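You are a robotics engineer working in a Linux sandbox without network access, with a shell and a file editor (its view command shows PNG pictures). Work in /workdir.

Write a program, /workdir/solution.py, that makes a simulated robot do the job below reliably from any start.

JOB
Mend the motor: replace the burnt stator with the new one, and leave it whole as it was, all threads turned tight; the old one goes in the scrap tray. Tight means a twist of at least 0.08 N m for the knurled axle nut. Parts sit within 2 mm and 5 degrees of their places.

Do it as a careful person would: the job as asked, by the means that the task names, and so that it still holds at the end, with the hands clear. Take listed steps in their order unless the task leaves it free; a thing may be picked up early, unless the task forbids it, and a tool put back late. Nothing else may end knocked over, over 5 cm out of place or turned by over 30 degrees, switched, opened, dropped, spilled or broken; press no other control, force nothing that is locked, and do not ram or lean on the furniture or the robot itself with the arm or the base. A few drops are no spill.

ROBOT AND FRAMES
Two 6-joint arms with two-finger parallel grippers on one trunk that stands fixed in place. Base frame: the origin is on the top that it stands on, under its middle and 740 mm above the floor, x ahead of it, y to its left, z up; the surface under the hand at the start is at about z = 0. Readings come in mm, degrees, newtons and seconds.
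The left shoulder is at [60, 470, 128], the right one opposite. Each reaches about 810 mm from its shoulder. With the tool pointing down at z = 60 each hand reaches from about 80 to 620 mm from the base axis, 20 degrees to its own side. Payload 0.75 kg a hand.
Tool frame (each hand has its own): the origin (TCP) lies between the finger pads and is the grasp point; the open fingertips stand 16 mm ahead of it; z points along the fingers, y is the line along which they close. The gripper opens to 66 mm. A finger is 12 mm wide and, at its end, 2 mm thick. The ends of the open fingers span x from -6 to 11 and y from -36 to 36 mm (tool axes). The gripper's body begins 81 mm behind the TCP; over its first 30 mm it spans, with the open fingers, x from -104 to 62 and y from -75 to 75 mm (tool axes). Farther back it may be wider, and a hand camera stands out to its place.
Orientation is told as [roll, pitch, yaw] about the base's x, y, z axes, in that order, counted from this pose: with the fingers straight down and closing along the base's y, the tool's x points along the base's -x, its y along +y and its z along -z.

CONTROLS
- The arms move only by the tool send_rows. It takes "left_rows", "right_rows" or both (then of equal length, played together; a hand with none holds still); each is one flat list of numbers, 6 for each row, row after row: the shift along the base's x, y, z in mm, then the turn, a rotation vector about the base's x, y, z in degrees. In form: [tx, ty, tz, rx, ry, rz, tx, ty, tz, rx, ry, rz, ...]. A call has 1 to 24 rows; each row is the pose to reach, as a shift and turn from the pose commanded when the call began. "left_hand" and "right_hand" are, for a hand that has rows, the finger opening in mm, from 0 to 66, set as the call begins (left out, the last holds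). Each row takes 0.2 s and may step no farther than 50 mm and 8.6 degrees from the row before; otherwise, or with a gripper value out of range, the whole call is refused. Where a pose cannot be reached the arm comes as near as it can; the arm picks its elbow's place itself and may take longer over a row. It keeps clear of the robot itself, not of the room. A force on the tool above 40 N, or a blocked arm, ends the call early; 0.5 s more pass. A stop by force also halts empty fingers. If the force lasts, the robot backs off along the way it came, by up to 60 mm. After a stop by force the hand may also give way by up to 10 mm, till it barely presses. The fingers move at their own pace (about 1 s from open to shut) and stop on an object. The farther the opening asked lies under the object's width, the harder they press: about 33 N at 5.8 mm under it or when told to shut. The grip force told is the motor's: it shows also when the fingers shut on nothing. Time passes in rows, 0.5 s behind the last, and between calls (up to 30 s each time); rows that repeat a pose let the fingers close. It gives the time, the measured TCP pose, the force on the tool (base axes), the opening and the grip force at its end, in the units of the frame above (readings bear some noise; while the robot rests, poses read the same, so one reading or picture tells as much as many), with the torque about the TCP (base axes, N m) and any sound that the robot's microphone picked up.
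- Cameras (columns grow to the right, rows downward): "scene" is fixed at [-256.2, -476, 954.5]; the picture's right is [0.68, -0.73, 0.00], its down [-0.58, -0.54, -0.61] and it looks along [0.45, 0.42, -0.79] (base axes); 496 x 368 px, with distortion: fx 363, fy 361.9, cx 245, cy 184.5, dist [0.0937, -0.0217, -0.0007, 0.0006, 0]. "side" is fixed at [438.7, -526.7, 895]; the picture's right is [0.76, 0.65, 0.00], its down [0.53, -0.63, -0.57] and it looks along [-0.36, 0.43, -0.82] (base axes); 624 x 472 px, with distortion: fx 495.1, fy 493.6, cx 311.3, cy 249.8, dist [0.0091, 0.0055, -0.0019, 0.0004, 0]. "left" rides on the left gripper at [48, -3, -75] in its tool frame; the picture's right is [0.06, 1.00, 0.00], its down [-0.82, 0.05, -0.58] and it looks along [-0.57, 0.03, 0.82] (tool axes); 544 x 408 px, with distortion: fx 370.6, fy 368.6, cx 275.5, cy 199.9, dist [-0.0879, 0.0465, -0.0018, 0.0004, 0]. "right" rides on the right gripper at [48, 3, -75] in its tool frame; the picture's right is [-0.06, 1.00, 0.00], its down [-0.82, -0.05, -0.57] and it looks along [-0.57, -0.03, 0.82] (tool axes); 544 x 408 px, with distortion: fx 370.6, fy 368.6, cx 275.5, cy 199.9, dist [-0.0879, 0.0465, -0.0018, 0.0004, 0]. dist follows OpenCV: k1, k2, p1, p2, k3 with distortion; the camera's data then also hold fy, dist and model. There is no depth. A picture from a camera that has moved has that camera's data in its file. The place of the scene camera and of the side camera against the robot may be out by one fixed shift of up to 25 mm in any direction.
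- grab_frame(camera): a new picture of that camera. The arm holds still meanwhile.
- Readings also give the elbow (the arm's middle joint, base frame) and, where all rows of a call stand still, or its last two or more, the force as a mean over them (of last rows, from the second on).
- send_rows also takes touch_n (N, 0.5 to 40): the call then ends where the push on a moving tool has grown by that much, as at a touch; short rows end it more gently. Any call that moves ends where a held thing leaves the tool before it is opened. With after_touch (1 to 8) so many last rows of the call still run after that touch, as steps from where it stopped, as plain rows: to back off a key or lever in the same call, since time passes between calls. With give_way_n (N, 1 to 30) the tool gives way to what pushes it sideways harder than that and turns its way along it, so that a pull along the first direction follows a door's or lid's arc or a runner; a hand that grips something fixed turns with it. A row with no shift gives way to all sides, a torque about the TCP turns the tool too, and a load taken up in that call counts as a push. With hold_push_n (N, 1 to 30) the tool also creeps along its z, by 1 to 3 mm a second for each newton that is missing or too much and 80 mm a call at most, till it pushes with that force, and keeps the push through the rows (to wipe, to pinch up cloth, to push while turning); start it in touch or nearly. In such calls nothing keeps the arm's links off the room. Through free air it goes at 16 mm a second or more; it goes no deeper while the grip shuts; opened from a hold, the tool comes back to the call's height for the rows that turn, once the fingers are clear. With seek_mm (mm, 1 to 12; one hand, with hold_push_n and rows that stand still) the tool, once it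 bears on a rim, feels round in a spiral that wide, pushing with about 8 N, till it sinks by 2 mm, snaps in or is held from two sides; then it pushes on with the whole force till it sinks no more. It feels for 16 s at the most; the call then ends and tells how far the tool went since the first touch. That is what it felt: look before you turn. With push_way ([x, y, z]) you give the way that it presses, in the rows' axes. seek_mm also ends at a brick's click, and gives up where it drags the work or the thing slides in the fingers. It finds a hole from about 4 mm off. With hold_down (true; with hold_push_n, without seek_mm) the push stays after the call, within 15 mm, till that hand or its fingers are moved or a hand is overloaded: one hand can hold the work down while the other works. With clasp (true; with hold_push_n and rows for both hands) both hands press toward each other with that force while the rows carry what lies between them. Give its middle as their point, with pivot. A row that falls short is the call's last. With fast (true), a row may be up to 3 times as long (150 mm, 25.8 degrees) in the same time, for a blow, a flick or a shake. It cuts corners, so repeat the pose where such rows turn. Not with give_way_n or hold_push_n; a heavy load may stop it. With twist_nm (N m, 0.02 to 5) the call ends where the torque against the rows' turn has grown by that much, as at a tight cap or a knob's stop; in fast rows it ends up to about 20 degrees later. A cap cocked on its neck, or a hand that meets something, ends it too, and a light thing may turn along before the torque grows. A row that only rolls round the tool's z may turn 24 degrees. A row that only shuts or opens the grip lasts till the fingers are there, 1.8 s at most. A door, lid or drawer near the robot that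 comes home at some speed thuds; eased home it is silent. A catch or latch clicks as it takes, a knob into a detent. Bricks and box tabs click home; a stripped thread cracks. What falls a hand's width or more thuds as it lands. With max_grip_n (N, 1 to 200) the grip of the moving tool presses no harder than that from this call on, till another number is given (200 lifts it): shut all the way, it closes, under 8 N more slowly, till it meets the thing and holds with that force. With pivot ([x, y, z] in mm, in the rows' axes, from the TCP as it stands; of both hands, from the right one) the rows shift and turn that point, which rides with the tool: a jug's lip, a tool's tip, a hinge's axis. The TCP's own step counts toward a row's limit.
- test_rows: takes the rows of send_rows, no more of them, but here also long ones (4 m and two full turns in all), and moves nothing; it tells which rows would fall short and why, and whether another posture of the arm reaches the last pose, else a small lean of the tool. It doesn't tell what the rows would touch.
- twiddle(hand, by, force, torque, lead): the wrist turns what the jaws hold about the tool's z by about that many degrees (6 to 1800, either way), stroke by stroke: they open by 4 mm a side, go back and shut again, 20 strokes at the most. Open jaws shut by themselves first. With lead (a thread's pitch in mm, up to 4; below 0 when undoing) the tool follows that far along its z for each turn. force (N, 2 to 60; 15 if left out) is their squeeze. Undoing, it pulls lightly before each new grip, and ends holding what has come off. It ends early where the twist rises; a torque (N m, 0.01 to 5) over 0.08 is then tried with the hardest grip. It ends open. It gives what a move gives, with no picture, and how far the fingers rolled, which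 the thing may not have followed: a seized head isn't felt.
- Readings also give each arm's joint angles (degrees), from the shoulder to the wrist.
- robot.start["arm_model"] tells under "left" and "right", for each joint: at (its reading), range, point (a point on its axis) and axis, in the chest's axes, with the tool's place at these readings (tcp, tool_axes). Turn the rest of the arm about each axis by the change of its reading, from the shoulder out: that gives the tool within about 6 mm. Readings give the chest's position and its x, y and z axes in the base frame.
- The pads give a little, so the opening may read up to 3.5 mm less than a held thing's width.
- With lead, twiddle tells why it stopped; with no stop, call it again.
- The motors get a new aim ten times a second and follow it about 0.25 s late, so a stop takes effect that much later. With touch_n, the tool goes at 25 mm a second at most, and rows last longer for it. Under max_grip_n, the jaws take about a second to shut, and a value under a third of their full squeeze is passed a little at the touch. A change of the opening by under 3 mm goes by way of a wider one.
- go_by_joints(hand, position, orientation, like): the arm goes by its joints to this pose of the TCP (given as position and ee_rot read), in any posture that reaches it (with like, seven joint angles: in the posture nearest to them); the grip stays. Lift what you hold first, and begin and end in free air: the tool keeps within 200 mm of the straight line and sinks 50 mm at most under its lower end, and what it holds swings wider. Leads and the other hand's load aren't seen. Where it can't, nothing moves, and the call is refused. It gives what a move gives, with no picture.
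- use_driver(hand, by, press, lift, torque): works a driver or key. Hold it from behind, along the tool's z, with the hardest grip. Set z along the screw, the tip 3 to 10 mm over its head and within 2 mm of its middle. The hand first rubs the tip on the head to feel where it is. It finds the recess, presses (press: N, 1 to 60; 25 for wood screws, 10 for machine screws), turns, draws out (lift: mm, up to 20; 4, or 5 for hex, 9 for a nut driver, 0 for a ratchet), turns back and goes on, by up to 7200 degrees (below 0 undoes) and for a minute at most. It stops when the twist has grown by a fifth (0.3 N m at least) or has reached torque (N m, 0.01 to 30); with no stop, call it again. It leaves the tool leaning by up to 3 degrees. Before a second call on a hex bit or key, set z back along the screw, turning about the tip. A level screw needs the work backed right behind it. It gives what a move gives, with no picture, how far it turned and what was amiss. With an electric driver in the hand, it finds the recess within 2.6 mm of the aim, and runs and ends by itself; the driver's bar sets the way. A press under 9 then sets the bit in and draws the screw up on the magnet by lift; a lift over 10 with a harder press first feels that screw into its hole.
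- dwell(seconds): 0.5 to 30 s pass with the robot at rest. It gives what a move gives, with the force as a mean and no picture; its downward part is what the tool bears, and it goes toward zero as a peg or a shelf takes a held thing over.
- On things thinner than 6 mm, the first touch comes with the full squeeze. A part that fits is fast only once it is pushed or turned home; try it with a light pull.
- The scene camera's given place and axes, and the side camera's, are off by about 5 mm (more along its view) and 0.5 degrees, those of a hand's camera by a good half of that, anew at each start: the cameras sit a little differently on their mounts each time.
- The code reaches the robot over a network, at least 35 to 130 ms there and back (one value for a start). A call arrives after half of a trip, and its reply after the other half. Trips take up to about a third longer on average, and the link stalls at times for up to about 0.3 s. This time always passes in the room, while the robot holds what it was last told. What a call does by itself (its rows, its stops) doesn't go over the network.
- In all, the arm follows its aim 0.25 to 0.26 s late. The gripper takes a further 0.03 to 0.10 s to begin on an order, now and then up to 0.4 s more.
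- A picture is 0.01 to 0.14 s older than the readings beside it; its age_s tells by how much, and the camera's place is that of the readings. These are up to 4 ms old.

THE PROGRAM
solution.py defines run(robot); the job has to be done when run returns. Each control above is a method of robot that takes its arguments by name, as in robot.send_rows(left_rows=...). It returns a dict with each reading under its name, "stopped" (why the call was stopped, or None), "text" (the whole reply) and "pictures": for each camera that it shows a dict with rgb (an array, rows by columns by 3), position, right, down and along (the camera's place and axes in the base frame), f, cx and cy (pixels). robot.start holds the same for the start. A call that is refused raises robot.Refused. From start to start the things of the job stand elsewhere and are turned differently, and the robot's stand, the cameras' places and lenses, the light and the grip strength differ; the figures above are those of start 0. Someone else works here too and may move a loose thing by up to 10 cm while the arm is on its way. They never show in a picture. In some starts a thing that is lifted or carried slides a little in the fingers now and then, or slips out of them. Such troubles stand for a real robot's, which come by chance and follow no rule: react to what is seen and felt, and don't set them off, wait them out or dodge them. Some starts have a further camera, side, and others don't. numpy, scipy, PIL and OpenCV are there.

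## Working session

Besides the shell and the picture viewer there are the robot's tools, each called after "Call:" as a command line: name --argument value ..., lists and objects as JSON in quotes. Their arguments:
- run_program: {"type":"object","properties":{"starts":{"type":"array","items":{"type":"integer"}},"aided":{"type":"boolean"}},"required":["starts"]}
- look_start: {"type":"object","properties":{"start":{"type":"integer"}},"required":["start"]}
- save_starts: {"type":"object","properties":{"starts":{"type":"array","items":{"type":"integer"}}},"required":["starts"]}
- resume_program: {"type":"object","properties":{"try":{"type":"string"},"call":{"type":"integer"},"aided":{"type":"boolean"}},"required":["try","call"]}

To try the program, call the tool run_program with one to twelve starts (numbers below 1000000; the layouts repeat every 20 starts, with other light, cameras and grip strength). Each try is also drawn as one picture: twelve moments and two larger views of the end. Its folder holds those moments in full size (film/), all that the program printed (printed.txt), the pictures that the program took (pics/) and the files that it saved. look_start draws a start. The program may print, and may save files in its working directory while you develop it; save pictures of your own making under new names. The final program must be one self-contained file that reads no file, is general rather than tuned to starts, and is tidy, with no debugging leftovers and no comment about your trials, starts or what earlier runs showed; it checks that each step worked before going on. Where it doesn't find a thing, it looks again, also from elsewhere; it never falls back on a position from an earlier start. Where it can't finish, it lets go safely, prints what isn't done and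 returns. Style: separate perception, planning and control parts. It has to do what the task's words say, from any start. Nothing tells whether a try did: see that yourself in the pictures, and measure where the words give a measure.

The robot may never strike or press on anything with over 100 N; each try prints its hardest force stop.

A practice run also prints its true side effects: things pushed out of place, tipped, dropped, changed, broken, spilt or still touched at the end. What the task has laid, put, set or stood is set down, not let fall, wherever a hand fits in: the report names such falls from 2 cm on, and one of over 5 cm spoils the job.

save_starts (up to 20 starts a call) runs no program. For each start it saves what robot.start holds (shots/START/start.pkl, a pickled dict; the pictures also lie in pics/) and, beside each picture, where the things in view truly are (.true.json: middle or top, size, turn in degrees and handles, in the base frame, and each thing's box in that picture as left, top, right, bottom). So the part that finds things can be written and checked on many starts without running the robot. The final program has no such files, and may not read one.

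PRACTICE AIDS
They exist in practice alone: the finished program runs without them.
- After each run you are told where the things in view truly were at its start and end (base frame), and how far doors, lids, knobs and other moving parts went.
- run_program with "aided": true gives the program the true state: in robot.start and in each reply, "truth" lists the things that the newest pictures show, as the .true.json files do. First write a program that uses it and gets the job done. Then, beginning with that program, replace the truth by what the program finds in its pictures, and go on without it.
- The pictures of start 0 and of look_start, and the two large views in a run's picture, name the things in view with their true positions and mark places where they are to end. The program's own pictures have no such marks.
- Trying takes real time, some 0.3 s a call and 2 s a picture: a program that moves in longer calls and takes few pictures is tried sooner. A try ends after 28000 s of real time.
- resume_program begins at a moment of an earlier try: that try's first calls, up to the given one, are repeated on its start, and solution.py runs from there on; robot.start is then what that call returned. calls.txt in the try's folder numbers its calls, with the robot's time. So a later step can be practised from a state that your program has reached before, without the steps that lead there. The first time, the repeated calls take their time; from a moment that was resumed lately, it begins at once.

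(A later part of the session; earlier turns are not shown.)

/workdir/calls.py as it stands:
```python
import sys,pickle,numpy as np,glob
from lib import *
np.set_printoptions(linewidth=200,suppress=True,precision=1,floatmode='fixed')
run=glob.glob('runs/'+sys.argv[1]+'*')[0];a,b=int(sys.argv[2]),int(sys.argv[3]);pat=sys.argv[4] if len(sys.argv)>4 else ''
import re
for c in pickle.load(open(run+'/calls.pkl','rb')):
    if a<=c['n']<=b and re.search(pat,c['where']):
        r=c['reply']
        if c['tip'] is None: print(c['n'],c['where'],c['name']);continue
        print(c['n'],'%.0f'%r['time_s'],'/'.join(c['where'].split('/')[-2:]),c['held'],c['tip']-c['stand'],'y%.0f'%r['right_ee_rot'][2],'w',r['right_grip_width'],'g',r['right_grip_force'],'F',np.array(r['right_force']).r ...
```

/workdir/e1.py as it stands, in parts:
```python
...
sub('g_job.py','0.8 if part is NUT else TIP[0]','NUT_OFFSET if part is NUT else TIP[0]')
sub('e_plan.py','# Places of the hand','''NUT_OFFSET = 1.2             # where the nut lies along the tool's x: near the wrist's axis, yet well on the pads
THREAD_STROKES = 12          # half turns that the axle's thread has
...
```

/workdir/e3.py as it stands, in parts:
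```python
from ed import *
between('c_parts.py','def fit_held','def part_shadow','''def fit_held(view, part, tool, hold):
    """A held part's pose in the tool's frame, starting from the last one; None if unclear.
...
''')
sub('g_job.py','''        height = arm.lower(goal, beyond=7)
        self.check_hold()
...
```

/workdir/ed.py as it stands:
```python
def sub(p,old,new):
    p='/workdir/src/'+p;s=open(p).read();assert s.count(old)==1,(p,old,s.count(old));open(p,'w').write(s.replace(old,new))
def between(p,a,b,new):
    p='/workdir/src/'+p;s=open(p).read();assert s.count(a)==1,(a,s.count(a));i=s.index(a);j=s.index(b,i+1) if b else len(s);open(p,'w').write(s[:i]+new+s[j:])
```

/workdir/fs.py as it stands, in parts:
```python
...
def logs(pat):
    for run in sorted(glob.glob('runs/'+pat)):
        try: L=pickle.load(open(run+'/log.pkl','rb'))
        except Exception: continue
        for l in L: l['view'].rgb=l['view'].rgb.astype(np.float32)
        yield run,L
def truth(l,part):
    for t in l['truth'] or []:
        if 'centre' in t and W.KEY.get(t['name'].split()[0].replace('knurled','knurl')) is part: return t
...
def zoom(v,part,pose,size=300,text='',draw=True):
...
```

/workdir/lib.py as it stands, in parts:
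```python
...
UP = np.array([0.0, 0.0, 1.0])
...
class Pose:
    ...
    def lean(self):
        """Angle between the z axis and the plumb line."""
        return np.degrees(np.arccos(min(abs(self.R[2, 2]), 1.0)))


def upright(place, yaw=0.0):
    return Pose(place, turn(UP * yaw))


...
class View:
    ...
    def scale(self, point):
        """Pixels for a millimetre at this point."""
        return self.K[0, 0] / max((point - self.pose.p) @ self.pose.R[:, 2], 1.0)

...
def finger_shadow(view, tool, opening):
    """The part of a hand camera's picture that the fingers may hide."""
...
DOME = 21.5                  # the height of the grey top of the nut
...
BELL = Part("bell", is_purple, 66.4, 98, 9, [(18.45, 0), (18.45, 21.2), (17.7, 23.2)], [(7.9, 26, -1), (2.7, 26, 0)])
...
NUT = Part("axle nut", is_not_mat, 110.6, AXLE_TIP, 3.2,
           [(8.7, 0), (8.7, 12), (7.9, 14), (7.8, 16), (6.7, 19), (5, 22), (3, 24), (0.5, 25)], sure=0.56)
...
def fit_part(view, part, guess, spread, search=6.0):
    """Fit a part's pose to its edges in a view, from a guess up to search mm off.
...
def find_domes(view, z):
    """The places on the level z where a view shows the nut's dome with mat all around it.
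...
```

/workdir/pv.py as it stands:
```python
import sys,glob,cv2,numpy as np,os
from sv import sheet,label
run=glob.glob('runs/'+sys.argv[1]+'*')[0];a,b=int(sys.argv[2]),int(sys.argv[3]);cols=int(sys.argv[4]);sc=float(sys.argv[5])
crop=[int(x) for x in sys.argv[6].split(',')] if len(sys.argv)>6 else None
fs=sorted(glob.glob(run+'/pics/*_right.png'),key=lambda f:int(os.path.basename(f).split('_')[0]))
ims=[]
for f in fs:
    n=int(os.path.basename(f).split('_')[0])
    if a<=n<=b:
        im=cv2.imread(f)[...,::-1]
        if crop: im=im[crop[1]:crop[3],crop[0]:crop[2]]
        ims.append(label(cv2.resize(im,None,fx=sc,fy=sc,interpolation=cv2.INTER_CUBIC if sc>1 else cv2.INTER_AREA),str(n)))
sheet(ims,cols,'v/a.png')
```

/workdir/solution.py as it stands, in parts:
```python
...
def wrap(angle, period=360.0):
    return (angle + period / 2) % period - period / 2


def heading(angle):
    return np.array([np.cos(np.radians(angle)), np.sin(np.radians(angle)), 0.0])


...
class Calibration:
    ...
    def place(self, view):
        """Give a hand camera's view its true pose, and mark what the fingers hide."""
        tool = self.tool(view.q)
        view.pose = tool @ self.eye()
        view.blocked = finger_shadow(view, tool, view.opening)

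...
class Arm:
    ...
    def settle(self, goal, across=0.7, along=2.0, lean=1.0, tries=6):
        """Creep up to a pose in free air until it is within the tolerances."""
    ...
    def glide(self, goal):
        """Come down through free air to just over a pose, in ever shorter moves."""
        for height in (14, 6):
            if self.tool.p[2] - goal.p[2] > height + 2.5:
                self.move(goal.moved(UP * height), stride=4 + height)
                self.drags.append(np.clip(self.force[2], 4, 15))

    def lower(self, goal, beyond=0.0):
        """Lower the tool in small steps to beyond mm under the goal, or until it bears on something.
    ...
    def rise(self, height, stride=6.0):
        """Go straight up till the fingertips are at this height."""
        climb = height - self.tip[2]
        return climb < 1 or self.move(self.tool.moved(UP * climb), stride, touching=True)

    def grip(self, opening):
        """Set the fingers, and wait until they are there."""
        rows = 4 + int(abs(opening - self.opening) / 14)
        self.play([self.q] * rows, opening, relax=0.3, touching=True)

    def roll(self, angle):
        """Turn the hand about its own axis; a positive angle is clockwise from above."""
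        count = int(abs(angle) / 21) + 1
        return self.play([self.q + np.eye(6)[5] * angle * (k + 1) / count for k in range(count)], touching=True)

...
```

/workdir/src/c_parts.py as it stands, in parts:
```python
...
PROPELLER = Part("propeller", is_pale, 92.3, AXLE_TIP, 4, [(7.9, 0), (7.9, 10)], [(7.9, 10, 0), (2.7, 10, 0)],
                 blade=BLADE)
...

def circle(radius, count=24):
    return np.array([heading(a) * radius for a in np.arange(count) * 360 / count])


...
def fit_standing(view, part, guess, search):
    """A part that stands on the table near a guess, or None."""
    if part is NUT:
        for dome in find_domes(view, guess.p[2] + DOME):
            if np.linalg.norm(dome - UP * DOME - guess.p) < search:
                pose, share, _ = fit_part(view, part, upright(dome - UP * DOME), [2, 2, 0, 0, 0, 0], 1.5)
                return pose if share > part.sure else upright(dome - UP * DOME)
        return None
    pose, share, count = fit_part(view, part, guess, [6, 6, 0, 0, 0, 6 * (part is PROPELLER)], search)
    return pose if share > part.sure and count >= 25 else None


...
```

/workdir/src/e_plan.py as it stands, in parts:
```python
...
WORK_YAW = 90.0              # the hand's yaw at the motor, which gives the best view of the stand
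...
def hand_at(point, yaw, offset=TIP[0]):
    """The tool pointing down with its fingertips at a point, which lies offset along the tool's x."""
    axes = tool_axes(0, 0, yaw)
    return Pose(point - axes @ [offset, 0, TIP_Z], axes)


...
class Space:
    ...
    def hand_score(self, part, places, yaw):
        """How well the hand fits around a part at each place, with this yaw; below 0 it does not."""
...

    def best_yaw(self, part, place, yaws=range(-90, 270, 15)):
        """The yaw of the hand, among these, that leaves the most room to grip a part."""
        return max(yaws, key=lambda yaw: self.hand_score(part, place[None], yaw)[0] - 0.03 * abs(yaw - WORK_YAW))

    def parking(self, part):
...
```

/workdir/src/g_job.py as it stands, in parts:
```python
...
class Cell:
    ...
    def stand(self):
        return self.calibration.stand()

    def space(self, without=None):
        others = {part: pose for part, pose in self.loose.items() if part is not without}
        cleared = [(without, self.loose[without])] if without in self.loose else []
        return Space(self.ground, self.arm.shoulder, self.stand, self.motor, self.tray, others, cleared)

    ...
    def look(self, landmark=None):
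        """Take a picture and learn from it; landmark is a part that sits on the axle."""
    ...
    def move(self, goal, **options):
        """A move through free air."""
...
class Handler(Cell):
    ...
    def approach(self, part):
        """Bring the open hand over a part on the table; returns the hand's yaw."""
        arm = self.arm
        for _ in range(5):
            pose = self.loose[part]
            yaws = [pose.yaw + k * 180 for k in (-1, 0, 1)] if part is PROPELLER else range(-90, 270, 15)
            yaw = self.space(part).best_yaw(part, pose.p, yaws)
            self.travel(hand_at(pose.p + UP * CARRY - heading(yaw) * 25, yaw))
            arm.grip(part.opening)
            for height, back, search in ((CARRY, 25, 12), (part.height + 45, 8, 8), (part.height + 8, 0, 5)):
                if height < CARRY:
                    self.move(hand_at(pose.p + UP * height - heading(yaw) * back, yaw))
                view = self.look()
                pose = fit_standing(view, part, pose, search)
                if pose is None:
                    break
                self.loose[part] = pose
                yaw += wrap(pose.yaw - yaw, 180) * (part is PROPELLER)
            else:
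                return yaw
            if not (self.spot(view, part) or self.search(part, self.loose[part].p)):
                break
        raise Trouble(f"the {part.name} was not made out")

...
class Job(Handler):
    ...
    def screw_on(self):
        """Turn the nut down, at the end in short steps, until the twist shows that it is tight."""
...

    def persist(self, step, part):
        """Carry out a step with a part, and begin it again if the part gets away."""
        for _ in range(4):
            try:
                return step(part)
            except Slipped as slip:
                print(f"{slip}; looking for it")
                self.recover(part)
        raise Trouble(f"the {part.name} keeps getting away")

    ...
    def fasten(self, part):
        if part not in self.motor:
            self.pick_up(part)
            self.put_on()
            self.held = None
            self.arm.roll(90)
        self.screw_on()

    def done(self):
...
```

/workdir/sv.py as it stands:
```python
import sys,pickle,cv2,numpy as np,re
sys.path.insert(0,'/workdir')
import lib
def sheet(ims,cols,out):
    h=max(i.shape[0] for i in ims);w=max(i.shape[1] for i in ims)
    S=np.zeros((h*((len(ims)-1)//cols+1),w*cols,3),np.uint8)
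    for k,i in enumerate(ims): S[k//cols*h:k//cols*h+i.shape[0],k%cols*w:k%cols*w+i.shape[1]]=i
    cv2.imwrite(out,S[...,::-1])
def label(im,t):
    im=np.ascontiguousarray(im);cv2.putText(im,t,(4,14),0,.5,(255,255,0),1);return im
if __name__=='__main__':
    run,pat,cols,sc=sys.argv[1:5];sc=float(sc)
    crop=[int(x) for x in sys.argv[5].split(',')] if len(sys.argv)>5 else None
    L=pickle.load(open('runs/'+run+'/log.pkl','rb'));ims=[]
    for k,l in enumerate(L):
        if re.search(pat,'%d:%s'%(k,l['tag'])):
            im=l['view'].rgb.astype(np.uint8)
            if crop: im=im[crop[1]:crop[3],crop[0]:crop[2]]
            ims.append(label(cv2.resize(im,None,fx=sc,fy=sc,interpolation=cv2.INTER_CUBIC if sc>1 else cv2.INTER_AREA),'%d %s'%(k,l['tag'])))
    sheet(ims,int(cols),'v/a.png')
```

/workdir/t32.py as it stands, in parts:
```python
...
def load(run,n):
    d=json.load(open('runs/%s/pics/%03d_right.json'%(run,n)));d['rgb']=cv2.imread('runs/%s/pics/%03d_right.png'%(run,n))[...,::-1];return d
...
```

```bash
cd /workdir && cat > t34.py <<'EOF'
import pickle,numpy as np,lib,cv2
from fs import *
S=pickle.load(open('nutset.pkl','rb'))
want=[('023_start31', 47), ('024_start41', 31), ('024_start41', 41), ('024_start41', 46),  ('024_start41', 57), ('024_start41', 58), ('024_start45', 37), ('025_start44', 31), ('025_start44', 46), ('025_start46', 39), ('025_start47', 29), ('025_start47', 36), ('025_start47', 45), ('025_start47', 53), ('025_start47', 57), ('025_start48', 31), ('025_start48', 54), ('025_start53', 31), ('025_start53', 35), ('025_start54', 28), ('025_start54', 29), ('025_start54', 41), ('025_start54', 48)]
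ims=[]
for o in S:
    if (o['run'],o['k']) in want:
        v=o['view'];v.rgb=v.rgb.astype(np.float32)
        for x in lib.find_domes(v,21.5):
            d=np.linalg.norm((x-o['p'])[:2])
            if d>=9:
                sh=fit_part(v,NUT,upright(x-UP*DOME),[2,2,0,0,0,0],1.5)[1]
                ims.append(zoom(v,BELL,upright(x-UP*DOME),160,'%s %d d%.0f %.2f'%(o['run'][-2:],o['k'],d,sh),False))
sheet(ims,8,'v/a.png')
EOF
python3 t34.py
```

```text
(no output)
```

View /workdir/v/a.png

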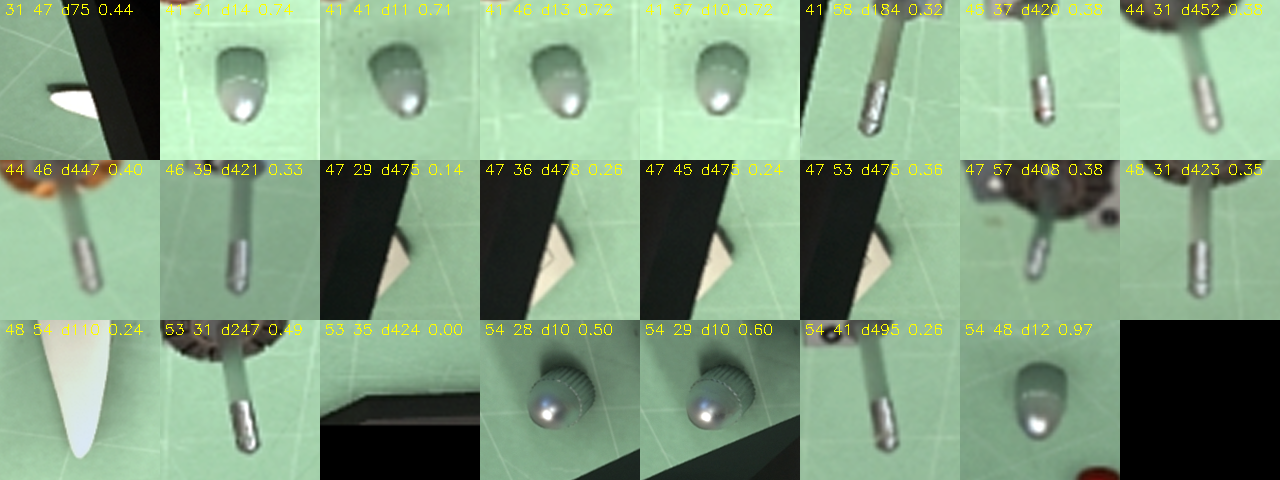

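```bash
cd /workdir && cat > t35.py <<'EOF'
import pickle,numpy as np,lib,cv2
from fs import *
from multiprocessing import Pool
S=pickle.load(open('nutset.pkl','rb'))
def f(i):
    o=S[i];v=o['view'];v.rgb=v.rgb.astype(np.float32);r=[]
    for x in lib.find_domes(v,21.5):
        d=np.linalg.norm((x-o['p'])[:2]);sh=fit_part(v,NUT,upright(x-UP*DOME),[2,2,0,0,0,0],1.5)[1]
        r.append((d<16,sh,v.scale(x)))
    v.rgb=None
    return r
R=np.array(sum(Pool(2).map(f,range(len(S))),[]))
np.set_printoptions(linewidth=200,precision=2)
print(np.sort(R[R[:,0]==1,1])[:30],R[:,0].sum());print(np.sort(R[R[:,0]==0,1]))
T=R[R[:,0]==1];print(T[np.argsort(T[:,1])][:14,2])
EOF
python3 t35.py; grep -n -v "send_rows$\|grab_frame$" runs/027_start78/calls.txt | head; python3 pv.py 027_start78 270 380 5 0.48
```

```text
[0.4  0.42 0.43 0.46 0.46 0.47 0.47 0.47 0.49 0.49 0.5  0.5  0.5  0.5  0.5  0.53 0.53 0.54 0.54 0.54 0.54 0.56 0.56 0.56 0.57 0.58 0.58 0.59 0.6  0.6 ] 198.0
[0.   0.14 0.24 0.24 0.26 0.26 0.32 0.33 0.35 0.36 0.38 0.38 0.38 0.4  0.44 0.49]
[3.24 1.38 2.49 1.57 1.53 3.14 1.17 1.2  2.44 3.2  3.17 1.2  1.11 2.41]
```

View /workdir/v/a.png

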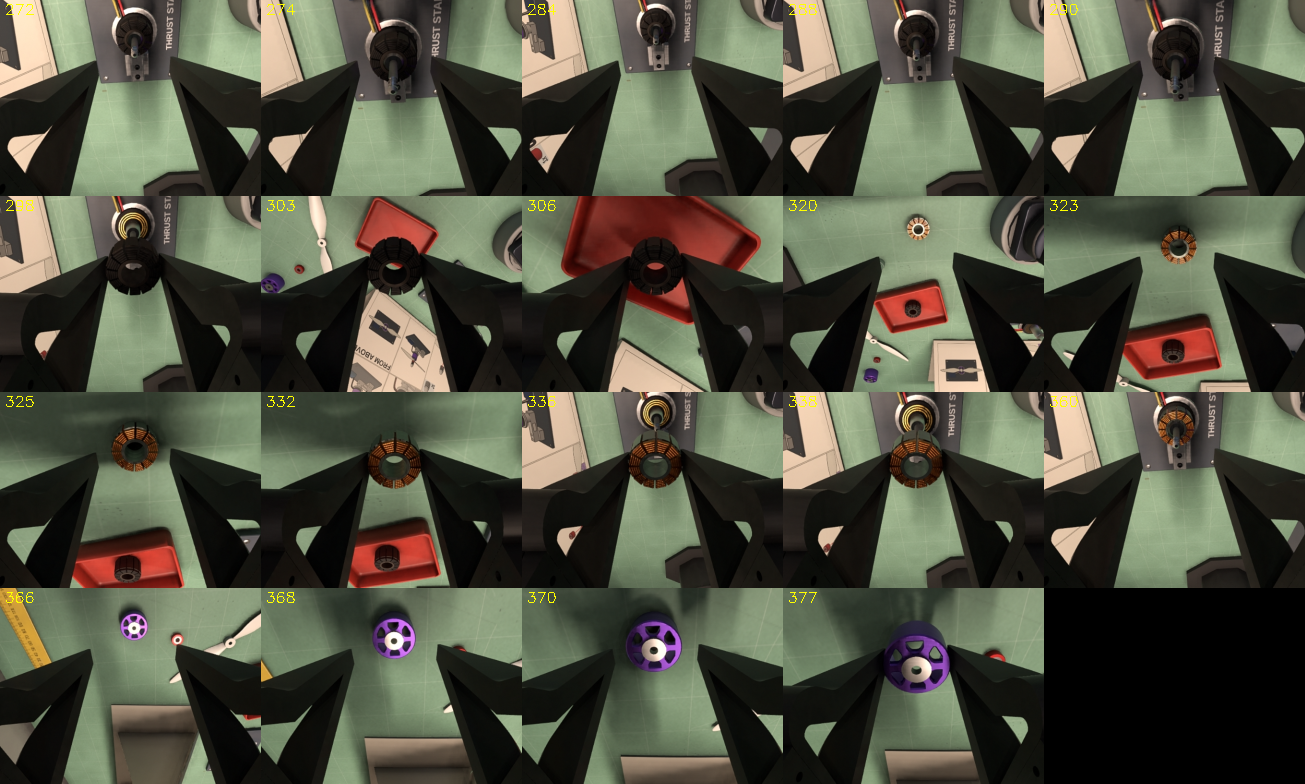

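```bash
cd /workdir && python3 pv.py 027_start82 300 400 6 0.4 && cp v/a.png v/b.png && python3 pv.py 027_start81 385 480 5 0.48
```

```text
(no output)
```

View /workdir/v/b.png

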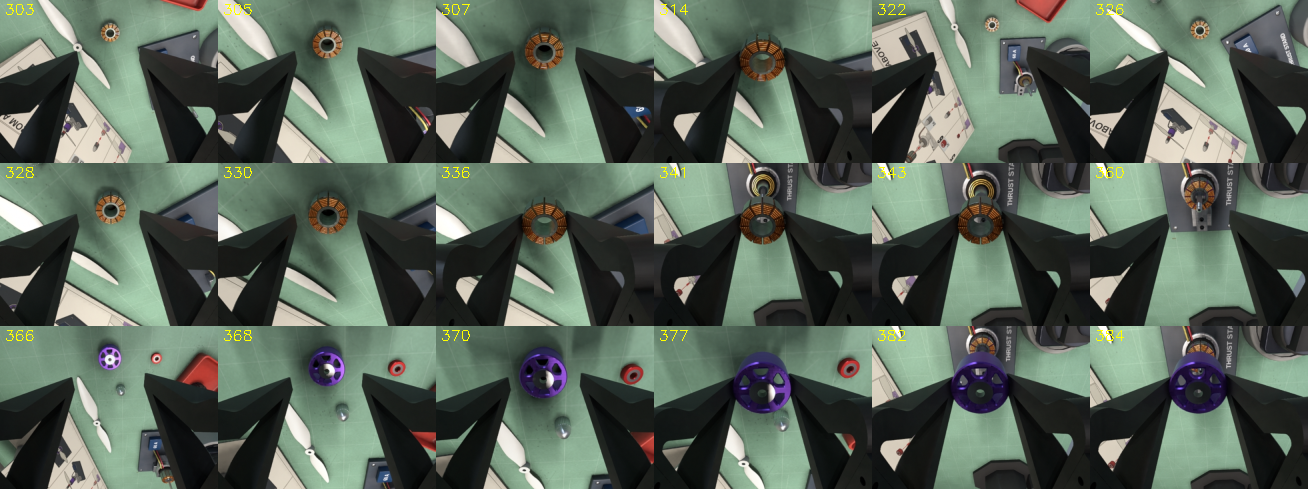

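View /workdir/v/a.png

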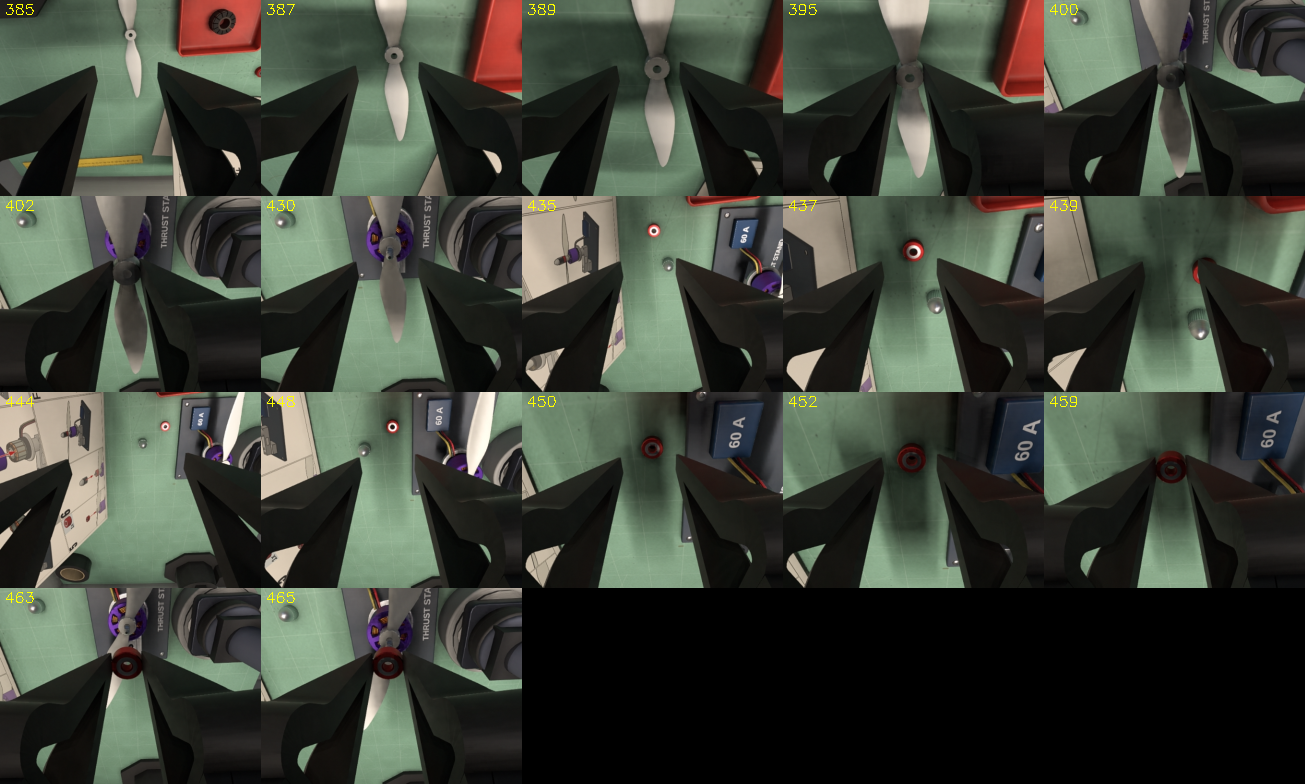

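```bash
cd /workdir && cat > e.py <<'EOF'
from ed import *
sub('c_parts.py','''def circle(radius''','''def fit_blades(view, stand, yaw):
    """The propeller's yaw on the axle, within a quarter turn of the given one; None if unclear."""
    fits = [fit_part(view, PROPELLER, upright(stand.p + UP * PROPELLER.seat, yaw + more), [1, 1, 0, 0, 0, 10], 2)
            for more in range(-81, 91, 9)]
    pose, share, count = max(fits, key=lambda fit: fit[1] * min(fit[2], 60))
    return yaw + wrap(pose.yaw - yaw, 180) if share > PROPELLER.sure and count >= 25 else None


def circle(radius''')
sub('c_parts.py','''                return pose if share > part.sure else upright(dome - UP * DOME)
''','''                if share > 0.39:
                    return pose if share > part.sure else upright(dome - UP * DOME)
''')
sub('e_plan.py','''    def best_yaw(self, part, place, yaws=range(-90, 270, 15)):
        """The yaw of the hand, among these, that leaves the most room to grip a part."""
        return max(yaws, key=lambda yaw: self.hand_score(part, place[None], yaw)[0] - 0.03 * abs(yaw - WORK_YAW))
''','''    def best_yaw(self, part, place, yaws=range(-90, 270, 15), liked=WORK_YAW):
        """The yaw of the hand, among these, that leaves the most room to grip a part."""
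        return max(yaws, key=lambda yaw: self.hand_score(part, place[None], yaw)[0] - 0.03 * abs(yaw - liked))
''')
sub('g_job.py','''        for _ in range(5):
            pose = self.loose[part]
            yaws = [pose.yaw + k * 180 for k in (-1, 0, 1)] if part is PROPELLER else range(-90, 270, 15)
            yaw = self.space(part).best_yaw(part, pose.p, yaws)
''','''        for attempt, aside in enumerate((0, 0, 45, -45, 0, 90)):
            pose = self.loose[part]
            yaws = [pose.yaw + k * 180 for k in (-1, 0, 1)] if part is PROPELLER else range(-90, 270, 15)
            yaw = self.space(part).best_yaw(part, pose.p, yaws, WORK_YAW + aside)
''')
sub('g_job.py','''                pose = fit_standing(view, part, pose, search)
                if pose is None:
                    break
''','''                pose = fit_standing(view, part, pose, search)
                if pose is None and attempt > 2 and not back:    # the hand's shadow spoils the closest view
                    return yaw
                if pose is None:
                    break
''')
sub('g_job.py','''    def persist(self, step, part):''','''    def align_propeller(self):
        """Turn the loose propeller back by a blade, if it no longer lies as it did."""
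        arm = self.arm

        def astride(yaw, height=PROPELLER.seat):
            return hand_at(self.stand.p + UP * height - heading(yaw) * 50, yaw)
        for _ in range(3):
            arm.grip(46)
            arm.rise(150)
            self.move(astride(WORK_YAW, 155))
            yaw = fit_blades(self.look(BELL), self.stand, self.blade_yaw)
            if yaw is None or abs(yaw - self.blade_yaw) < 3:
                return
            self.move(astride(yaw, 155))
            arm.glide(astride(yaw))
            if arm.lower(astride(yaw)) < 3:
                arm.grip(25)
                for between in np.linspace(yaw, self.blade_yaw, int(abs(yaw - self.blade_yaw) / 12) + 2)[1:]:
                    self.move(astride(between), stride=6)
                arm.settle(astride(self.blade_yaw), across=1.0, along=3.0, lean=2.0)

    def persist(self, step, part):''')
sub('g_job.py','''            self.arm.roll(90)
        self.screw_on()''','''            self.arm.roll(90)
        self.align_propeller()
        self.screw_on()''')
EOF
python3 e.py && sh build.sh && cp dev_solution.py solution.py && cat solution.py && cat trb.py
```

```text
import sys; sys.path.insert(0,'/workdir')
import wrap
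def run(robot): wrap.main(robot)
from fs import *
np.set_printoptions(linewidth=200,suppress=True,precision=1)
for run,L in logs(sys.argv[1]+'*'):
    last={};out=[];hold={}
    for k,l in enumerate(L):
        for t in l['truth'] or []:
            if 'centre' not in t: continue
            n=t['name'];c=np.array(t['centre']);part=W.KEY.get(n.split()[0].replace('knurled','knurl'))
            held=part is not None and l['held']==part.name
            if n in last and not held and not last[n][1] and c[2]<40 and last[n][0][2]<40 and np.linalg.norm(c-last[n][0])>6: out.append('moved %s %s->%s at %s'%(n,last[n][0],c,l['tag']))
            if held and 'tool' in l and k and L[k-1]['held']==l['held'] and 'tool' in L[k-1] and n in hold:
                h=l['tool'].inverse().apply(c+l['stand'].p-axle(L))
                if np.abs(h-hold[n][0]).max()>4.5 or abs(t['tilt']-hold[n][1])>4: out.append('slid %s %s tilt %s->%s at %s'%(n,h-hold[n][0],hold[n][1],t['tilt'],l['tag']))
            if held and 'tool' in l: hold[n]=(l['tool'].inverse().apply(c+l['stand'].p-axle(L)),t['tilt'])
            last[n]=(c,held)
    print(run[5:],len(L),out)
```

Call:
run_program --starts '[74,78,81,82]' --aided true

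```text
start 74: the program ran to its end; ended at 746 s after 614 calls; force stops 0; side effects: none; picture: runs/028_start74/film.png
truly, at the start (base frame, mm): new stator middle [197.0, -117.0, 10.0], turned -111.0 degrees; purple motor bell middle [158.0, 30.0, 80.0], turned -90.0 degrees; long white propeller middle [158.0, 30.0, 98.0], turned -90.0 degrees; red thrust bearing middle [158.0, 30.0, 107.0], turned -90.0 degrees; knurled axle nut middle [158.0, 30.0, 124.0], turned -90.0 degrees; scrap tray top [140.0, -248.0, 4.0], turned -94.0 degrees; duct tape middle [533.0, 460.0, 24.0], turned -60.0 degrees; ruler middle [563.0, -380.0, 2.0], turned -84.0 degrees; scrap tray middle [140.0, -248.0, 12.0], turned -94.0 degrees
truly, at the end (base frame, mm): new stator middle [158.0, 30.0, 76.0], turned -111.0 degrees; purple motor bell middle [158.0, 30.0, 80.0], turned -21.0 degrees; long white propeller middle [158.0, 30.0, 98.0], turned -90.0 degrees; red thrust bearing middle [158.0, 30.0, 107.0], turned -99.0 degrees; knurled axle nut middle [158.0, 30.0, 124.0], turned -12.0 degrees; burnt stator middle [139.0, -249.0, 14.0], turned -45.0 degrees; scrap tray top [139.0, -248.0, 4.0], turned -94.0 degrees; duct tape middle [533.0, 460.0, 24.0], turned -60.0 degrees; scrap tray middle [139.0, -248.0, 12.0], turned -94.0 degrees; leaflet middle [419.0, 30.0, 133.0], turned -102.0 degrees
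  ! 220 296 take_off/draw_up/rise/move bell stopped in row 17 (right hand): the held thing left the tool; the commanded pose is now the measured one
the bell is not in the fingers; looking for it
twist on the axle nut: 0.04 N m
twist on the axle nut: 0.17 N m
nut {'centre': [158.0, 30.0, 124.0], 'yaw': -12.0, 'tilt': 0}
END n614 t746 pics 79 cpu 24

start 78: the program ran to its end; ended at 578 s after 493 calls; force stops 0; side effects: none; picture: runs/028_start78/film.png
truly, at the start (base frame, mm): new stator middle [0.0, -155.0, 10.0], turned 130.0 degrees; purple motor bell middle [158.0, 30.0, 80.0], turned -90.0 degrees; long white propeller middle [158.0, 30.0, 98.0], turned -90.0 degrees; red thrust bearing middle [158.0, 30.0, 107.0], turned -90.0 degrees; knurled axle nut middle [158.0, 30.0, 124.0], turned -90.0 degrees; scrap tray top [149.0, -175.0, 4.0], turned 103.0 degrees; duct tape middle [533.0, 460.0, 24.0], turned -60.0 degrees; scrap tray middle [149.0, -175.0, 12.0], turned 103.0 degrees; ruler middle [563.0, -380.0, 2.0], turned -84.0 degrees
truly, at the end (base frame, mm): new stator middle [158.0, 30.0, 76.0], turned -141.0 degrees; purple motor bell middle [158.0, 30.0, 80.0], turned -87.0 degrees; long white propeller middle [65.0, -278.0, 5.0], turned -63.0 degrees; red thrust bearing middle [327.0, -278.0, 4.0], turned -90.0 degrees; knurled axle nut middle [58.0, -219.0, 12.0], turned -171.0 degrees; burnt stator middle [147.0, -173.0, 14.0], turned -130.0 degrees; scrap tray top [148.0, -175.0, 4.0], turned 103.0 degrees; scrap tray middle [148.0, -175.0, 12.0], turned 103.0 degrees; leaflet middle [349.0, 211.0, 133.0], turned -102.0 degrees; duct tape middle [533.0, 460.0, 24.0], turned -60.0 degrees
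stopped: the propeller does not go on the axle
not done: put the motor together; tighten the axle nut
nut {'centre': [58.0, -219.0, 12.0], 'yaw': -171.0, 'tilt': 0}
END n493 t578 pics 75 cpu 30

start 81: the program ran to its end; ended at 746 s after 628 calls; force stops 1, the hardest at 42 N; side effects: none; picture: runs/028_start81/film.png
truly, at the start (base frame, mm): new stator middle [75.0, -188.0, 10.0], turned 140.0 degrees; purple motor bell middle [108.0, -20.0, 80.0], turned -90.0 degrees; long white propeller middle [108.0, -20.0, 98.0], turned -90.0 degrees; red thrust bearing middle [108.0, -20.0, 107.0], turned -90.0 degrees; knurled axle nut middle [108.0, -20.0, 124.0], turned -90.0 degrees; scrap tray top [169.0, -174.0, 4.0], turned 94.0 degrees; duct tape middle [483.0, 410.0, 24.0], turned -60.0 degrees; scrap tray middle [169.0, -174.0, 12.0], turned 94.0 degrees; ruler middle [513.0, -430.0, 2.0], turned -84.0 degrees; leaflet middle [408.0, -33.0, 133.0], turned -96.0 degrees
truly, at the end (base frame, mm): new stator middle [108.0, -20.0, 76.0], turned 140.0 degrees; purple motor bell middle [108.0, -20.0, 80.0], turned -86.0 degrees; long white propeller middle [108.0, -20.0, 98.0], turned -90.0 degrees; red thrust bearing middle [108.0, -20.0, 107.0], turned -69.0 degrees; knurled axle nut middle [108.0, -20.0, 124.0], turned -31.0 degrees; burnt stator middle [171.0, -173.0, 14.0], turned -139.0 degrees; scrap tray top [169.0, -174.0, 4.0], turned 94.0 degrees; scrap tray middle [169.0, -174.0, 12.0], turned 94.0 degrees; leaflet middle [408.0, -33.0, 133.0], turned -96.0 degrees; duct tape middle [483.0, 410.0, 24.0], turned -60.0 degrees
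  ! 211 279 take_off/draw_up/rise/move bell stopped in row 13 (right hand): the force on the tool passed its limit at 42 N (the readings are from after th
the bell is not in the fingers; looking for it
twist on the axle nut: -0.00 N m
twist on the axle nut: 0.02 N m
twist on the axle nut: 0.10 N m
twist on the axle nut: 0.13 N m
nut {'centre': [108.0, -20.0, 124.0], 'yaw': -31.0, 'tilt': 0}
END n628 t746 pics 79 cpu 25

start 82: the program ran to its end; ended at 709 s after 596 calls; force stops 0; side effects: none; picture: runs/028_start82/film.png
truly, at the start (base frame, mm): new stator middle [201.0, -100.0, 10.0], turned -170.0 degrees; purple motor bell middle [108.0, 30.0, 80.0], turned -90.0 degrees; long white propeller middle [108.0, 30.0, 98.0], turned -90.0 degrees; red thrust bearing middle [108.0, 30.0, 107.0], turned -90.0 degrees; knurled axle nut middle [108.0, 30.0, 124.0], turned -90.0 degrees; scrap tray top [65.0, -165.0, 4.0], turned -121.0 degrees; duct tape middle [483.0, 460.0, 24.0], turned -60.0 degrees; ruler middle [513.0, -380.0, 2.0], turned -84.0 degrees
truly, at the end (base frame, mm): new stator middle [108.0, 30.0, 76.0], turned -155.0 degrees; purple motor bell middle [108.0, 30.0, 80.0], turned -94.0 degrees; long white propeller middle [108.0, 30.0, 98.0], turned -90.0 degrees; red thrust bearing middle [108.0, 30.0, 107.0], turned -90.0 degrees; knurled axle nut middle [108.0, 30.0, 124.0], turned -15.0 degrees; scrap tray top [65.0, -165.0, 4.0], turned -121.0 degrees; scrap tray middle [65.0, -165.0, 12.0], turned -121.0 degrees; leaflet middle [384.0, 96.0, 133.0], turned -80.0 degrees; duct tape middle [483.0, 460.0, 24.0], turned -60.0 degrees
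twist on the axle nut: 0.01 N m
twist on the axle nut: 0.02 N m
twist on the axle nut: 0.16 N m
nut {'centre': [108.0, 30.0, 124.0], 'yaw': -15.0, 'tilt': 0}
END n596 t709 pics 76 cpu 24
```

```bash
cd /workdir && grep -n "put_on\|lower\|pick_up" runs/028_start78/steps.txt | tail -22 | cut -c1-150; python3 calls.py 028_start81 204 213; python3 calls.py 028_start74 213 222
```

```text
21:   lower rest -0.7 off [0.5 0.4] F [-0.4 -0.5  3. ]
22:pick_up new stator n265 t350 hold [ 2.1  0.  22.2] lean 0.4 err [ 3.8 -2.3 -1.6] tilt [0.4 0. ] w 29.7
23:   lower rest 0.5 off [ 0.1 -0. ] F [-1.1 -4.4  1. ]
24:put_on  n287 t372 hold [ 3.2  0.2 20.6] lean 1.0 err [0.3 0.3 0.3] tilt [0.1 1. ] w 29.7
25:   lower rest 0.8 off [-0. -0.] F [2.4 1.9 5.1]
26:pick_up bell n306 t394 hold [ 2.3  0.  25.8] lean 0.3 err [ 4.   4.  -0.8] tilt [0.2 0. ] w 36.7
27:   lower rest -0.3 off [-0.1 -0.3] F [-0.4 -0.5  1.8]
28:put_on  n335 t421 hold [ 2.5  0.  26.2] lean 0.5 err [ 0.3  0.6 -0.8] tilt [0.4 0. ] w 36.7
29:   lower rest 0.1 off [ 0.2 -0.7] F [-0.2 -1.6  3.2]
30:pick_up propeller n359 t450 hold [ 2.4  0.1 21.2] lean 0.2 err [ 3.5  2.2 -1.4] tilt [0.4 0. ] w 14.5
31:   lower rest 26.7 off [-1.1  0.4] F [ -3.2 -16.6  -4.6]
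32:   lower rest 26.7 off [-0.2  1.1] F [-1.4 -8.5 -2.7]
33:   lower rest 27.2 off [-0.5  0.8] F [ 2.6 10.7  8.1]
34:   lower rest 27.0 off [1.4 0.6] F [0.  8.1 7.9]
35:   lower rest 27.8 off [0.4 0. ] F [0.6 3.3 2.6]
36:   lower rest 26.2 off [-0.5  1.3] F [-1.3 -7.1 -2.7]
37:   lower rest 27.4 off [-0.7  1. ] F [1.5 6.5 5.8]
38:   lower rest 18.9 off [-6.1  1.3] F [0.2 3.1 3.1]
39:   lower rest 25.9 off [1.4 1.7] F [ 1.6 10.6  7.8]
40:   lower rest 18.6 off [ 0.4 -2.2] F [-0.6 -6.  -0.5]
41:   lower rest 25.2 off [0.1 0.8] F [-1.6 -8.2 -2.3]
42:   lower rest -0.7 off [-0.3  1.1] F [-0.5  3.3  1.6]
204 271 move/move  [-0.8 -2.4 97.9] y87 w 51.1 g 0.1 F [1 2 5] T 0.03 
205 take_off/look/look grab_frame
206 272 glide/move  [ 0.7 -0.8 90.0] y87 w 51.1 g 0.1 F [ -2 -10   0] T 0.02 
207 273 glide/move  [-0.1 -1.0 82.4] y87 w 51.1 g 0.1 F [0 3 5] T 0.01 
208 273 lower/creep  [-0.2 -0.7 80.2] y87 w 51.1 g 0.1 F [0 2 4] T 0.02 
209 274 lower/creep  [-0.5 -1.6 75.8] y87 w 51.1 g 0.0 F [1 3 4] T 0.01 
210 276 close_on/grip  [-0.4 -1.9 75.4] y87 w 36.7 g 24.3 F [ 0 -1 -2] T 0.0 
211 279 rise/move bell [  0.2  -2.7 100.3] y87 w 4.6 g 23.8 F [0 5 5] T 0.02 stopped in row 13 (right hand): the force on the tool passed its limit at 42 N (the readings are from after the stop); the commanded pose is now the measured one
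212 281 recover/grip  [  0.3  -2.6 100.4] y87 w 50.8 g 0.0 F [-2 -4 -2] T -0.02 
213 283 move/move  [  1.9   2.8 164.5] y87 w 50.8 g 0.1 F [ 1  0 -6] T -0.05 
213 286 glide/move  [ 1.0 -0.5 91.2] y89 w 50.8 g 0.1 F [2 3 5] T 0.01 
214 286 glide/move  [ 1.1  0.3 83.5] y89 w 50.8 g 0.2 F [1 4 6] T -0.05 
215 287 lower/creep  [ 0.6  0.1 81.3] y89 w 50.8 g 0.1 F [1 4 5] T 0.04 
216 288 lower/creep  [ 0.7  0.5 79.1] y89 w 50.8 g 0.1 F [1 3 4] T 0.0 
217 288 lower/creep  [ 0.8  1.1 76.7] y89 w 50.8 g 0.0 F [1 2 4] T -0.01 
218 289 lower/creep  [ 0.9  1.1 76.1] y89 w 50.8 g 0.0 F [-1 -6  2] T 0.0 
219 291 close_on/grip  [-0.0  0.8 76.0] y89 w 36.5 g 33.0 F [ -2 -13  -5] T -0.05 
220 296 rise/move bell [  0.9   2.3 138.1] y89 w 0.1 g 19.6 F [-1  1  0] T 0.01 stopped in row 17 (right hand): the held thing left the tool; the commanded pose is now the measured one
221 297 recover/grip  [  1.1   2.7 137.2] y89 w 50.7 g 0.1 F [0 4 1] T 0.04 
222 298 move/move  [ -0.9   0.3 159.9] y89 w 50.7 g 0.1 F [ 0 -2 -7] T 0.03 
```

```bash
cd /workdir && python3 calls.py 028_start78 355 400 | cut -c1-120; python3 - <<'EOF'
from fs import *
np.set_printoptions(linewidth=200,suppress=True,precision=1)
for run,L in logs('028_start78'):
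    ims=[]
    for k,l in enumerate(L):
        if l['held']=='propeller' and l['n']>350 and len(ims)<8:
            t=truth(l,PROPELLER);v=l['view']
            print(k,l['tag'],'hold',l['hold'].p,l['hold'].lean.round(1),'err',l.get('err'),np.array(l.get('tilt',0)),t['centre'])
            v.pose=l['tool']@l['eye'];v.blocked=finger_shadow(v,l['tool'],v.opening)
            ims.append(zoom(v,PROPELLER,l['tool']@l['hold'],320,l['tag']))
    sheet(ims,4,'v/a.png')
EOF
```

```text
355 445 lower/creep  [ 135.5 -265.7    5.1] y49 w 34.2 g 0.1 F [ 0 -2  4] T -0.03 
356 446 lower/creep  [ 134.9 -264.9    4.1] y49 w 34.2 g 0.1 F [ 0 -2  3] T -0.04 
357 448 close_on/grip  [ 135.2 -265.2    4.0] y49 w 14.5 g 28.8 F [-1  0  0] T -0.03 
358 450 rise/move propel [ 135.6 -264.9   36.6] y48 w 14.5 g 29.1 F [ 0 -1 -8] T -0.02 
359 pick_up/draw_up/look/look grab_frame
360 452 move/move propel [ 136.0 -262.9  164.6] y48 w 14.5 g 29.2 F [ 1  0 -7] T 0.02 
361 455 move/move propel [  1.4   0.4 166.1] y92 w 14.5 g 29.0 F [ -3 -19  -7] T 0.0 
362 456 move/move propel [  0.6   1.1 164.4] y92 w 14.5 g 28.8 F [ 5 21  6] T -0.05 
363 put_on/look/look grab_frame
364 458 move/move propel [  0.3   0.1 136.1] y92 w 14.5 g 29.2 F [ 4 21  4] T 0.02 
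365 put_on/look/look grab_frame
366 459 glide/move propel [  0.1   0.5 131.8] y92 w 14.5 g 28.5 F [ 5 18  4] T 0.01 
367 460 settle/creep propel [  0.1   0.0 127.7] y92 w 14.5 g 29.1 F [ 4 16  4] T -0.02 
368 460 lower/creep propel [ -0.0   0.4 125.9] y92 w 14.5 g 29.1 F [ 4 15  4] T -0.04 
369 461 lower/creep propel [  0.2   0.2 125.0] y93 w 14.5 g 29.3 F [ 2 16  8] T -0.02 
370 462 lower/creep propel [  0.3  -0.1 124.7] y93 w 14.5 g 29.3 F [ 3 14 10] T 0.01 
371 463 lower/creep propel [  0.7  -0.3 124.5] y93 w 14.5 g 28.9 F [ -3 -10   7] T -0.03 
372 464 lower/creep propel [  0.9  -0.7 124.0] y92 w 14.5 g 29.1 F [-1 -5 11] T 0.0 
373 465 lower/ease propel [  1.1  -0.3 125.0] y92 w 14.5 g 29.2 F [ -3 -17  -5] T 0.03 
374 466 rise/move propel [  1.2   1.1 139.9] y92 w 14.5 g 29.0 F [ -4 -16  -6] T 0.0 
375 467 move/move propel [  0.7   1.0 139.3] y92 w 14.5 g 29.5 F [ -2 -19  -7] T 0.0 
376 put_on/look/look grab_frame
377 468 glide/move propel [  0.2   1.4 130.5] y93 w 14.5 g 29.1 F [1 4 5] T -0.06 
378 469 settle/creep propel [  0.3   1.0 129.6] y93 w 14.5 g 29.2 F [0 3 2] T -0.02 
379 470 settle/creep propel [  0.1  -0.0 129.6] y93 w 14.5 g 29.1 F [-1 -3 -2] T -0.01 
380 470 lower/creep propel [  0.1   0.1 127.3] y93 w 14.5 g 29.2 F [ 1 10  5] T -0.01 
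381 471 lower/creep propel [  0.0  -0.4 124.4] y93 w 14.5 g 29.1 F [ 2 14  9] T -0.01 
382 472 lower/creep propel [  0.3  -0.7 124.0] y93 w 14.5 g 29.3 F [ 2 15 12] T -0.01 
383 473 lower/ease propel [  0.3  -1.2 124.2] y93 w 14.5 g 28.8 F [-1 -8 -3] T 0.05 
384 474 rise/move propel [ -0.0  -0.8 138.0] y93 w 14.5 g 28.8 F [ -3 -14  -6] T -0.03 
385 475 move/move propel [  1.8  -0.1 138.4] y92 w 14.5 g 28.5 F [-2 -9 -2] T -0.06 
386 put_on/look/look grab_frame
387 477 glide/move propel [  2.3   0.2 129.0] y93 w 14.5 g 28.9 F [0 6 5] T 0.02 
388 478 lower/creep propel [  2.1  -0.7 124.6] y92 w 14.5 g 29.1 F [ 3 13 14] T 0.0 
389 478 lower/ease propel [  2.4  -0.9 124.3] y92 w 14.5 g 29.2 F [ 3 11  8] T 0.01 
390 480 rise/move propel [  2.6  -0.2 138.2] y92 w 14.5 g 29.3 F [ -3 -16  -6] T 0.01 
391 480 move/move propel [ -1.2   0.1 138.3] y92 w 14.5 g 29.0 F [ 3 20  4] T 0.02 
392 put_on/look/look grab_frame
393 482 glide/move propel [ -1.8   0.0 131.4] y93 w 14.5 g 29.2 F [ 3 20  4] T -0.05 
394 483 settle/creep propel [ -2.1  -0.1 127.3] y93 w 14.5 g 28.7 F [2 8 1] T 0.01 
395 484 lower/creep propel [ -2.1  -0.1 125.2] y93 w 14.5 g 29.1 F [ 3 16  8] T -0.01 
396 485 lower/creep propel [ -2.3  -0.4 124.9] y93 w 14.5 g 29.3 F [ 2 15 10] T -0.02 
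397 486 lower/creep propel [ -2.6  -0.5 124.8] y93 w 14.5 g 29.2 F [-1 -4 10] T -0.02 
398 486 lower/creep propel [ -2.9  -0.4 124.3] y93 w 14.5 g 29.3 F [-2  0 12] T -0.05 
399 487 lower/ease propel [ -3.1  -0.6 124.1] y93 w 14.5 g 28.9 F [0 8 8] T -0.05 
400 488 rise/move propel [ -2.6  -0.0 137.3] y93 w 14.5 g 28.6 F [ -2 -12  -5] T -0.03 
58 359 pick_up/draw_up/look hold [ 2.4  0.1 21.2] 0.2 err [ 3.5  2.2 -1.4] [0.4 0. ] [290.0, -237.0, 38.0]
59 363 put_on/look hold [ 2.4  0.1 21.2] 0.2 err [ 0.4  3.6 -2.6] [ 0.2 52. ] [158.0, 28.0, 167.0]
60 365 put_on/look hold [ 2.4  0.1 21.2] 0.2 err [ 0.3  2.4 -2. ] [ 0.2 53. ] [158.0, 27.0, 138.0]
61 376 put_on/look hold [ 2.4  0.1 21.2] 0.2 err [-0.4  2.8 -2.7] [ 0.3 52. ] [159.0, 28.0, 142.0]
62 386 put_on/look hold [ 2.4  0.1 21.2] 0.2 err [-0.2  2.9 -2.6] [ 0.1 52. ] [160.0, 27.0, 141.0]
63 392 put_on/look hold [ 2.4  0.1 21.2] 0.2 err [-0.4  2.  -2.6] [ 0. 52.] [157.0, 28.0, 141.0]
64 402 put_on/look hold [ 2.4  0.1 21.2] 0.2 err [-0.   2.3 -2.3] [ 0.2 52. ] [160.0, 30.0, 141.0]
65 414 put_on/look hold [ 2.4  0.1 21.2] 0.2 err [-0.4  2.1 -2.7] [ 0.5 53. ] [158.0, 26.0, 137.0]
```

View /workdir/v/a.png

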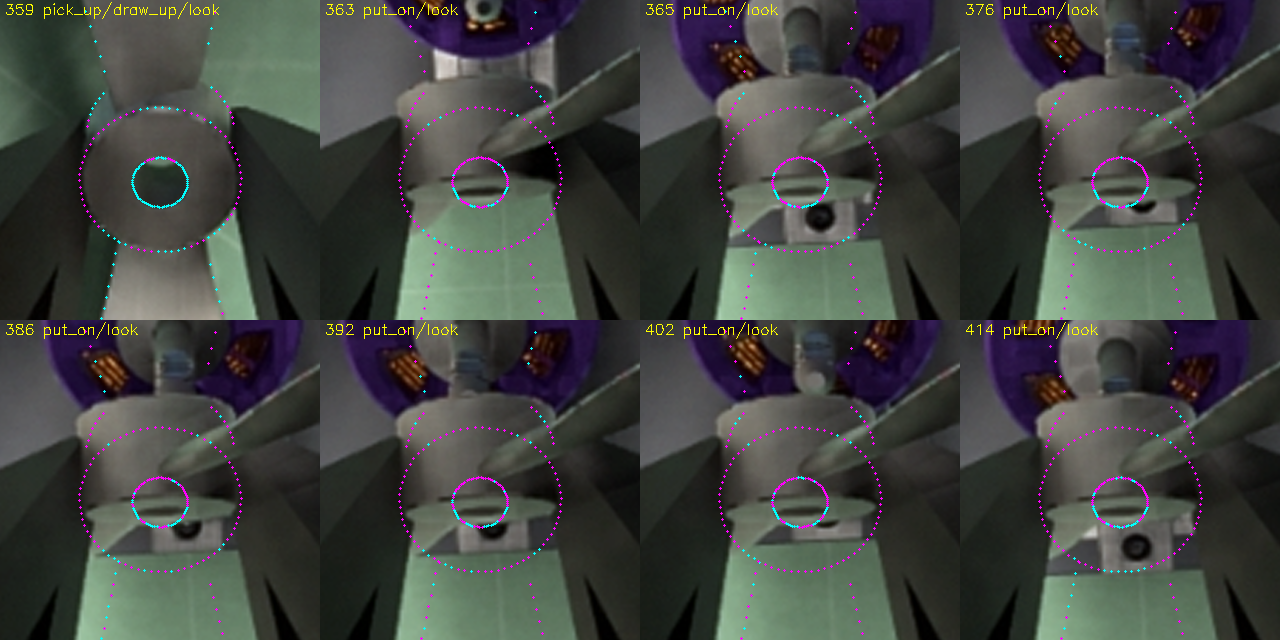

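```bash
cd /workdir && python3 - <<'EOF'
from fs import *
np.set_printoptions(linewidth=200,suppress=True,precision=1)
for run,L in logs('028_start78'):
    last=None
    for k,l in enumerate(L):
        for t in l['truth'] or []:
            if t['name'].startswith('leaf') and 'centre' in t:
                if last!=t['centre']: print(k,l['tag'],l['held'],{a:b for a,b in t.items() if a!='box'})
                last=t['centre']
EOF
python3 sv.py 028_start78 '^(1|2|3|4|55|56|57|58|59):' 3 0.7
```

```text
3 13 survey/sweep None {'name': 'leaflet', 'centre': [368.0, 66.0, 133.0], 'size': [420.0, 193.0, 265.0], 'yaw': -95.0, 'tilt': 0, 'foot_top_z': [0.0, 265.0]}
59 363 put_on/look propeller {'name': 'leaflet', 'centre': [349.0, 211.0, 133.0], 'size': [420.0, 193.0, 265.0], 'yaw': -102.0, 'tilt': 0, 'foot_top_z': [0.0, 265.0]}
```

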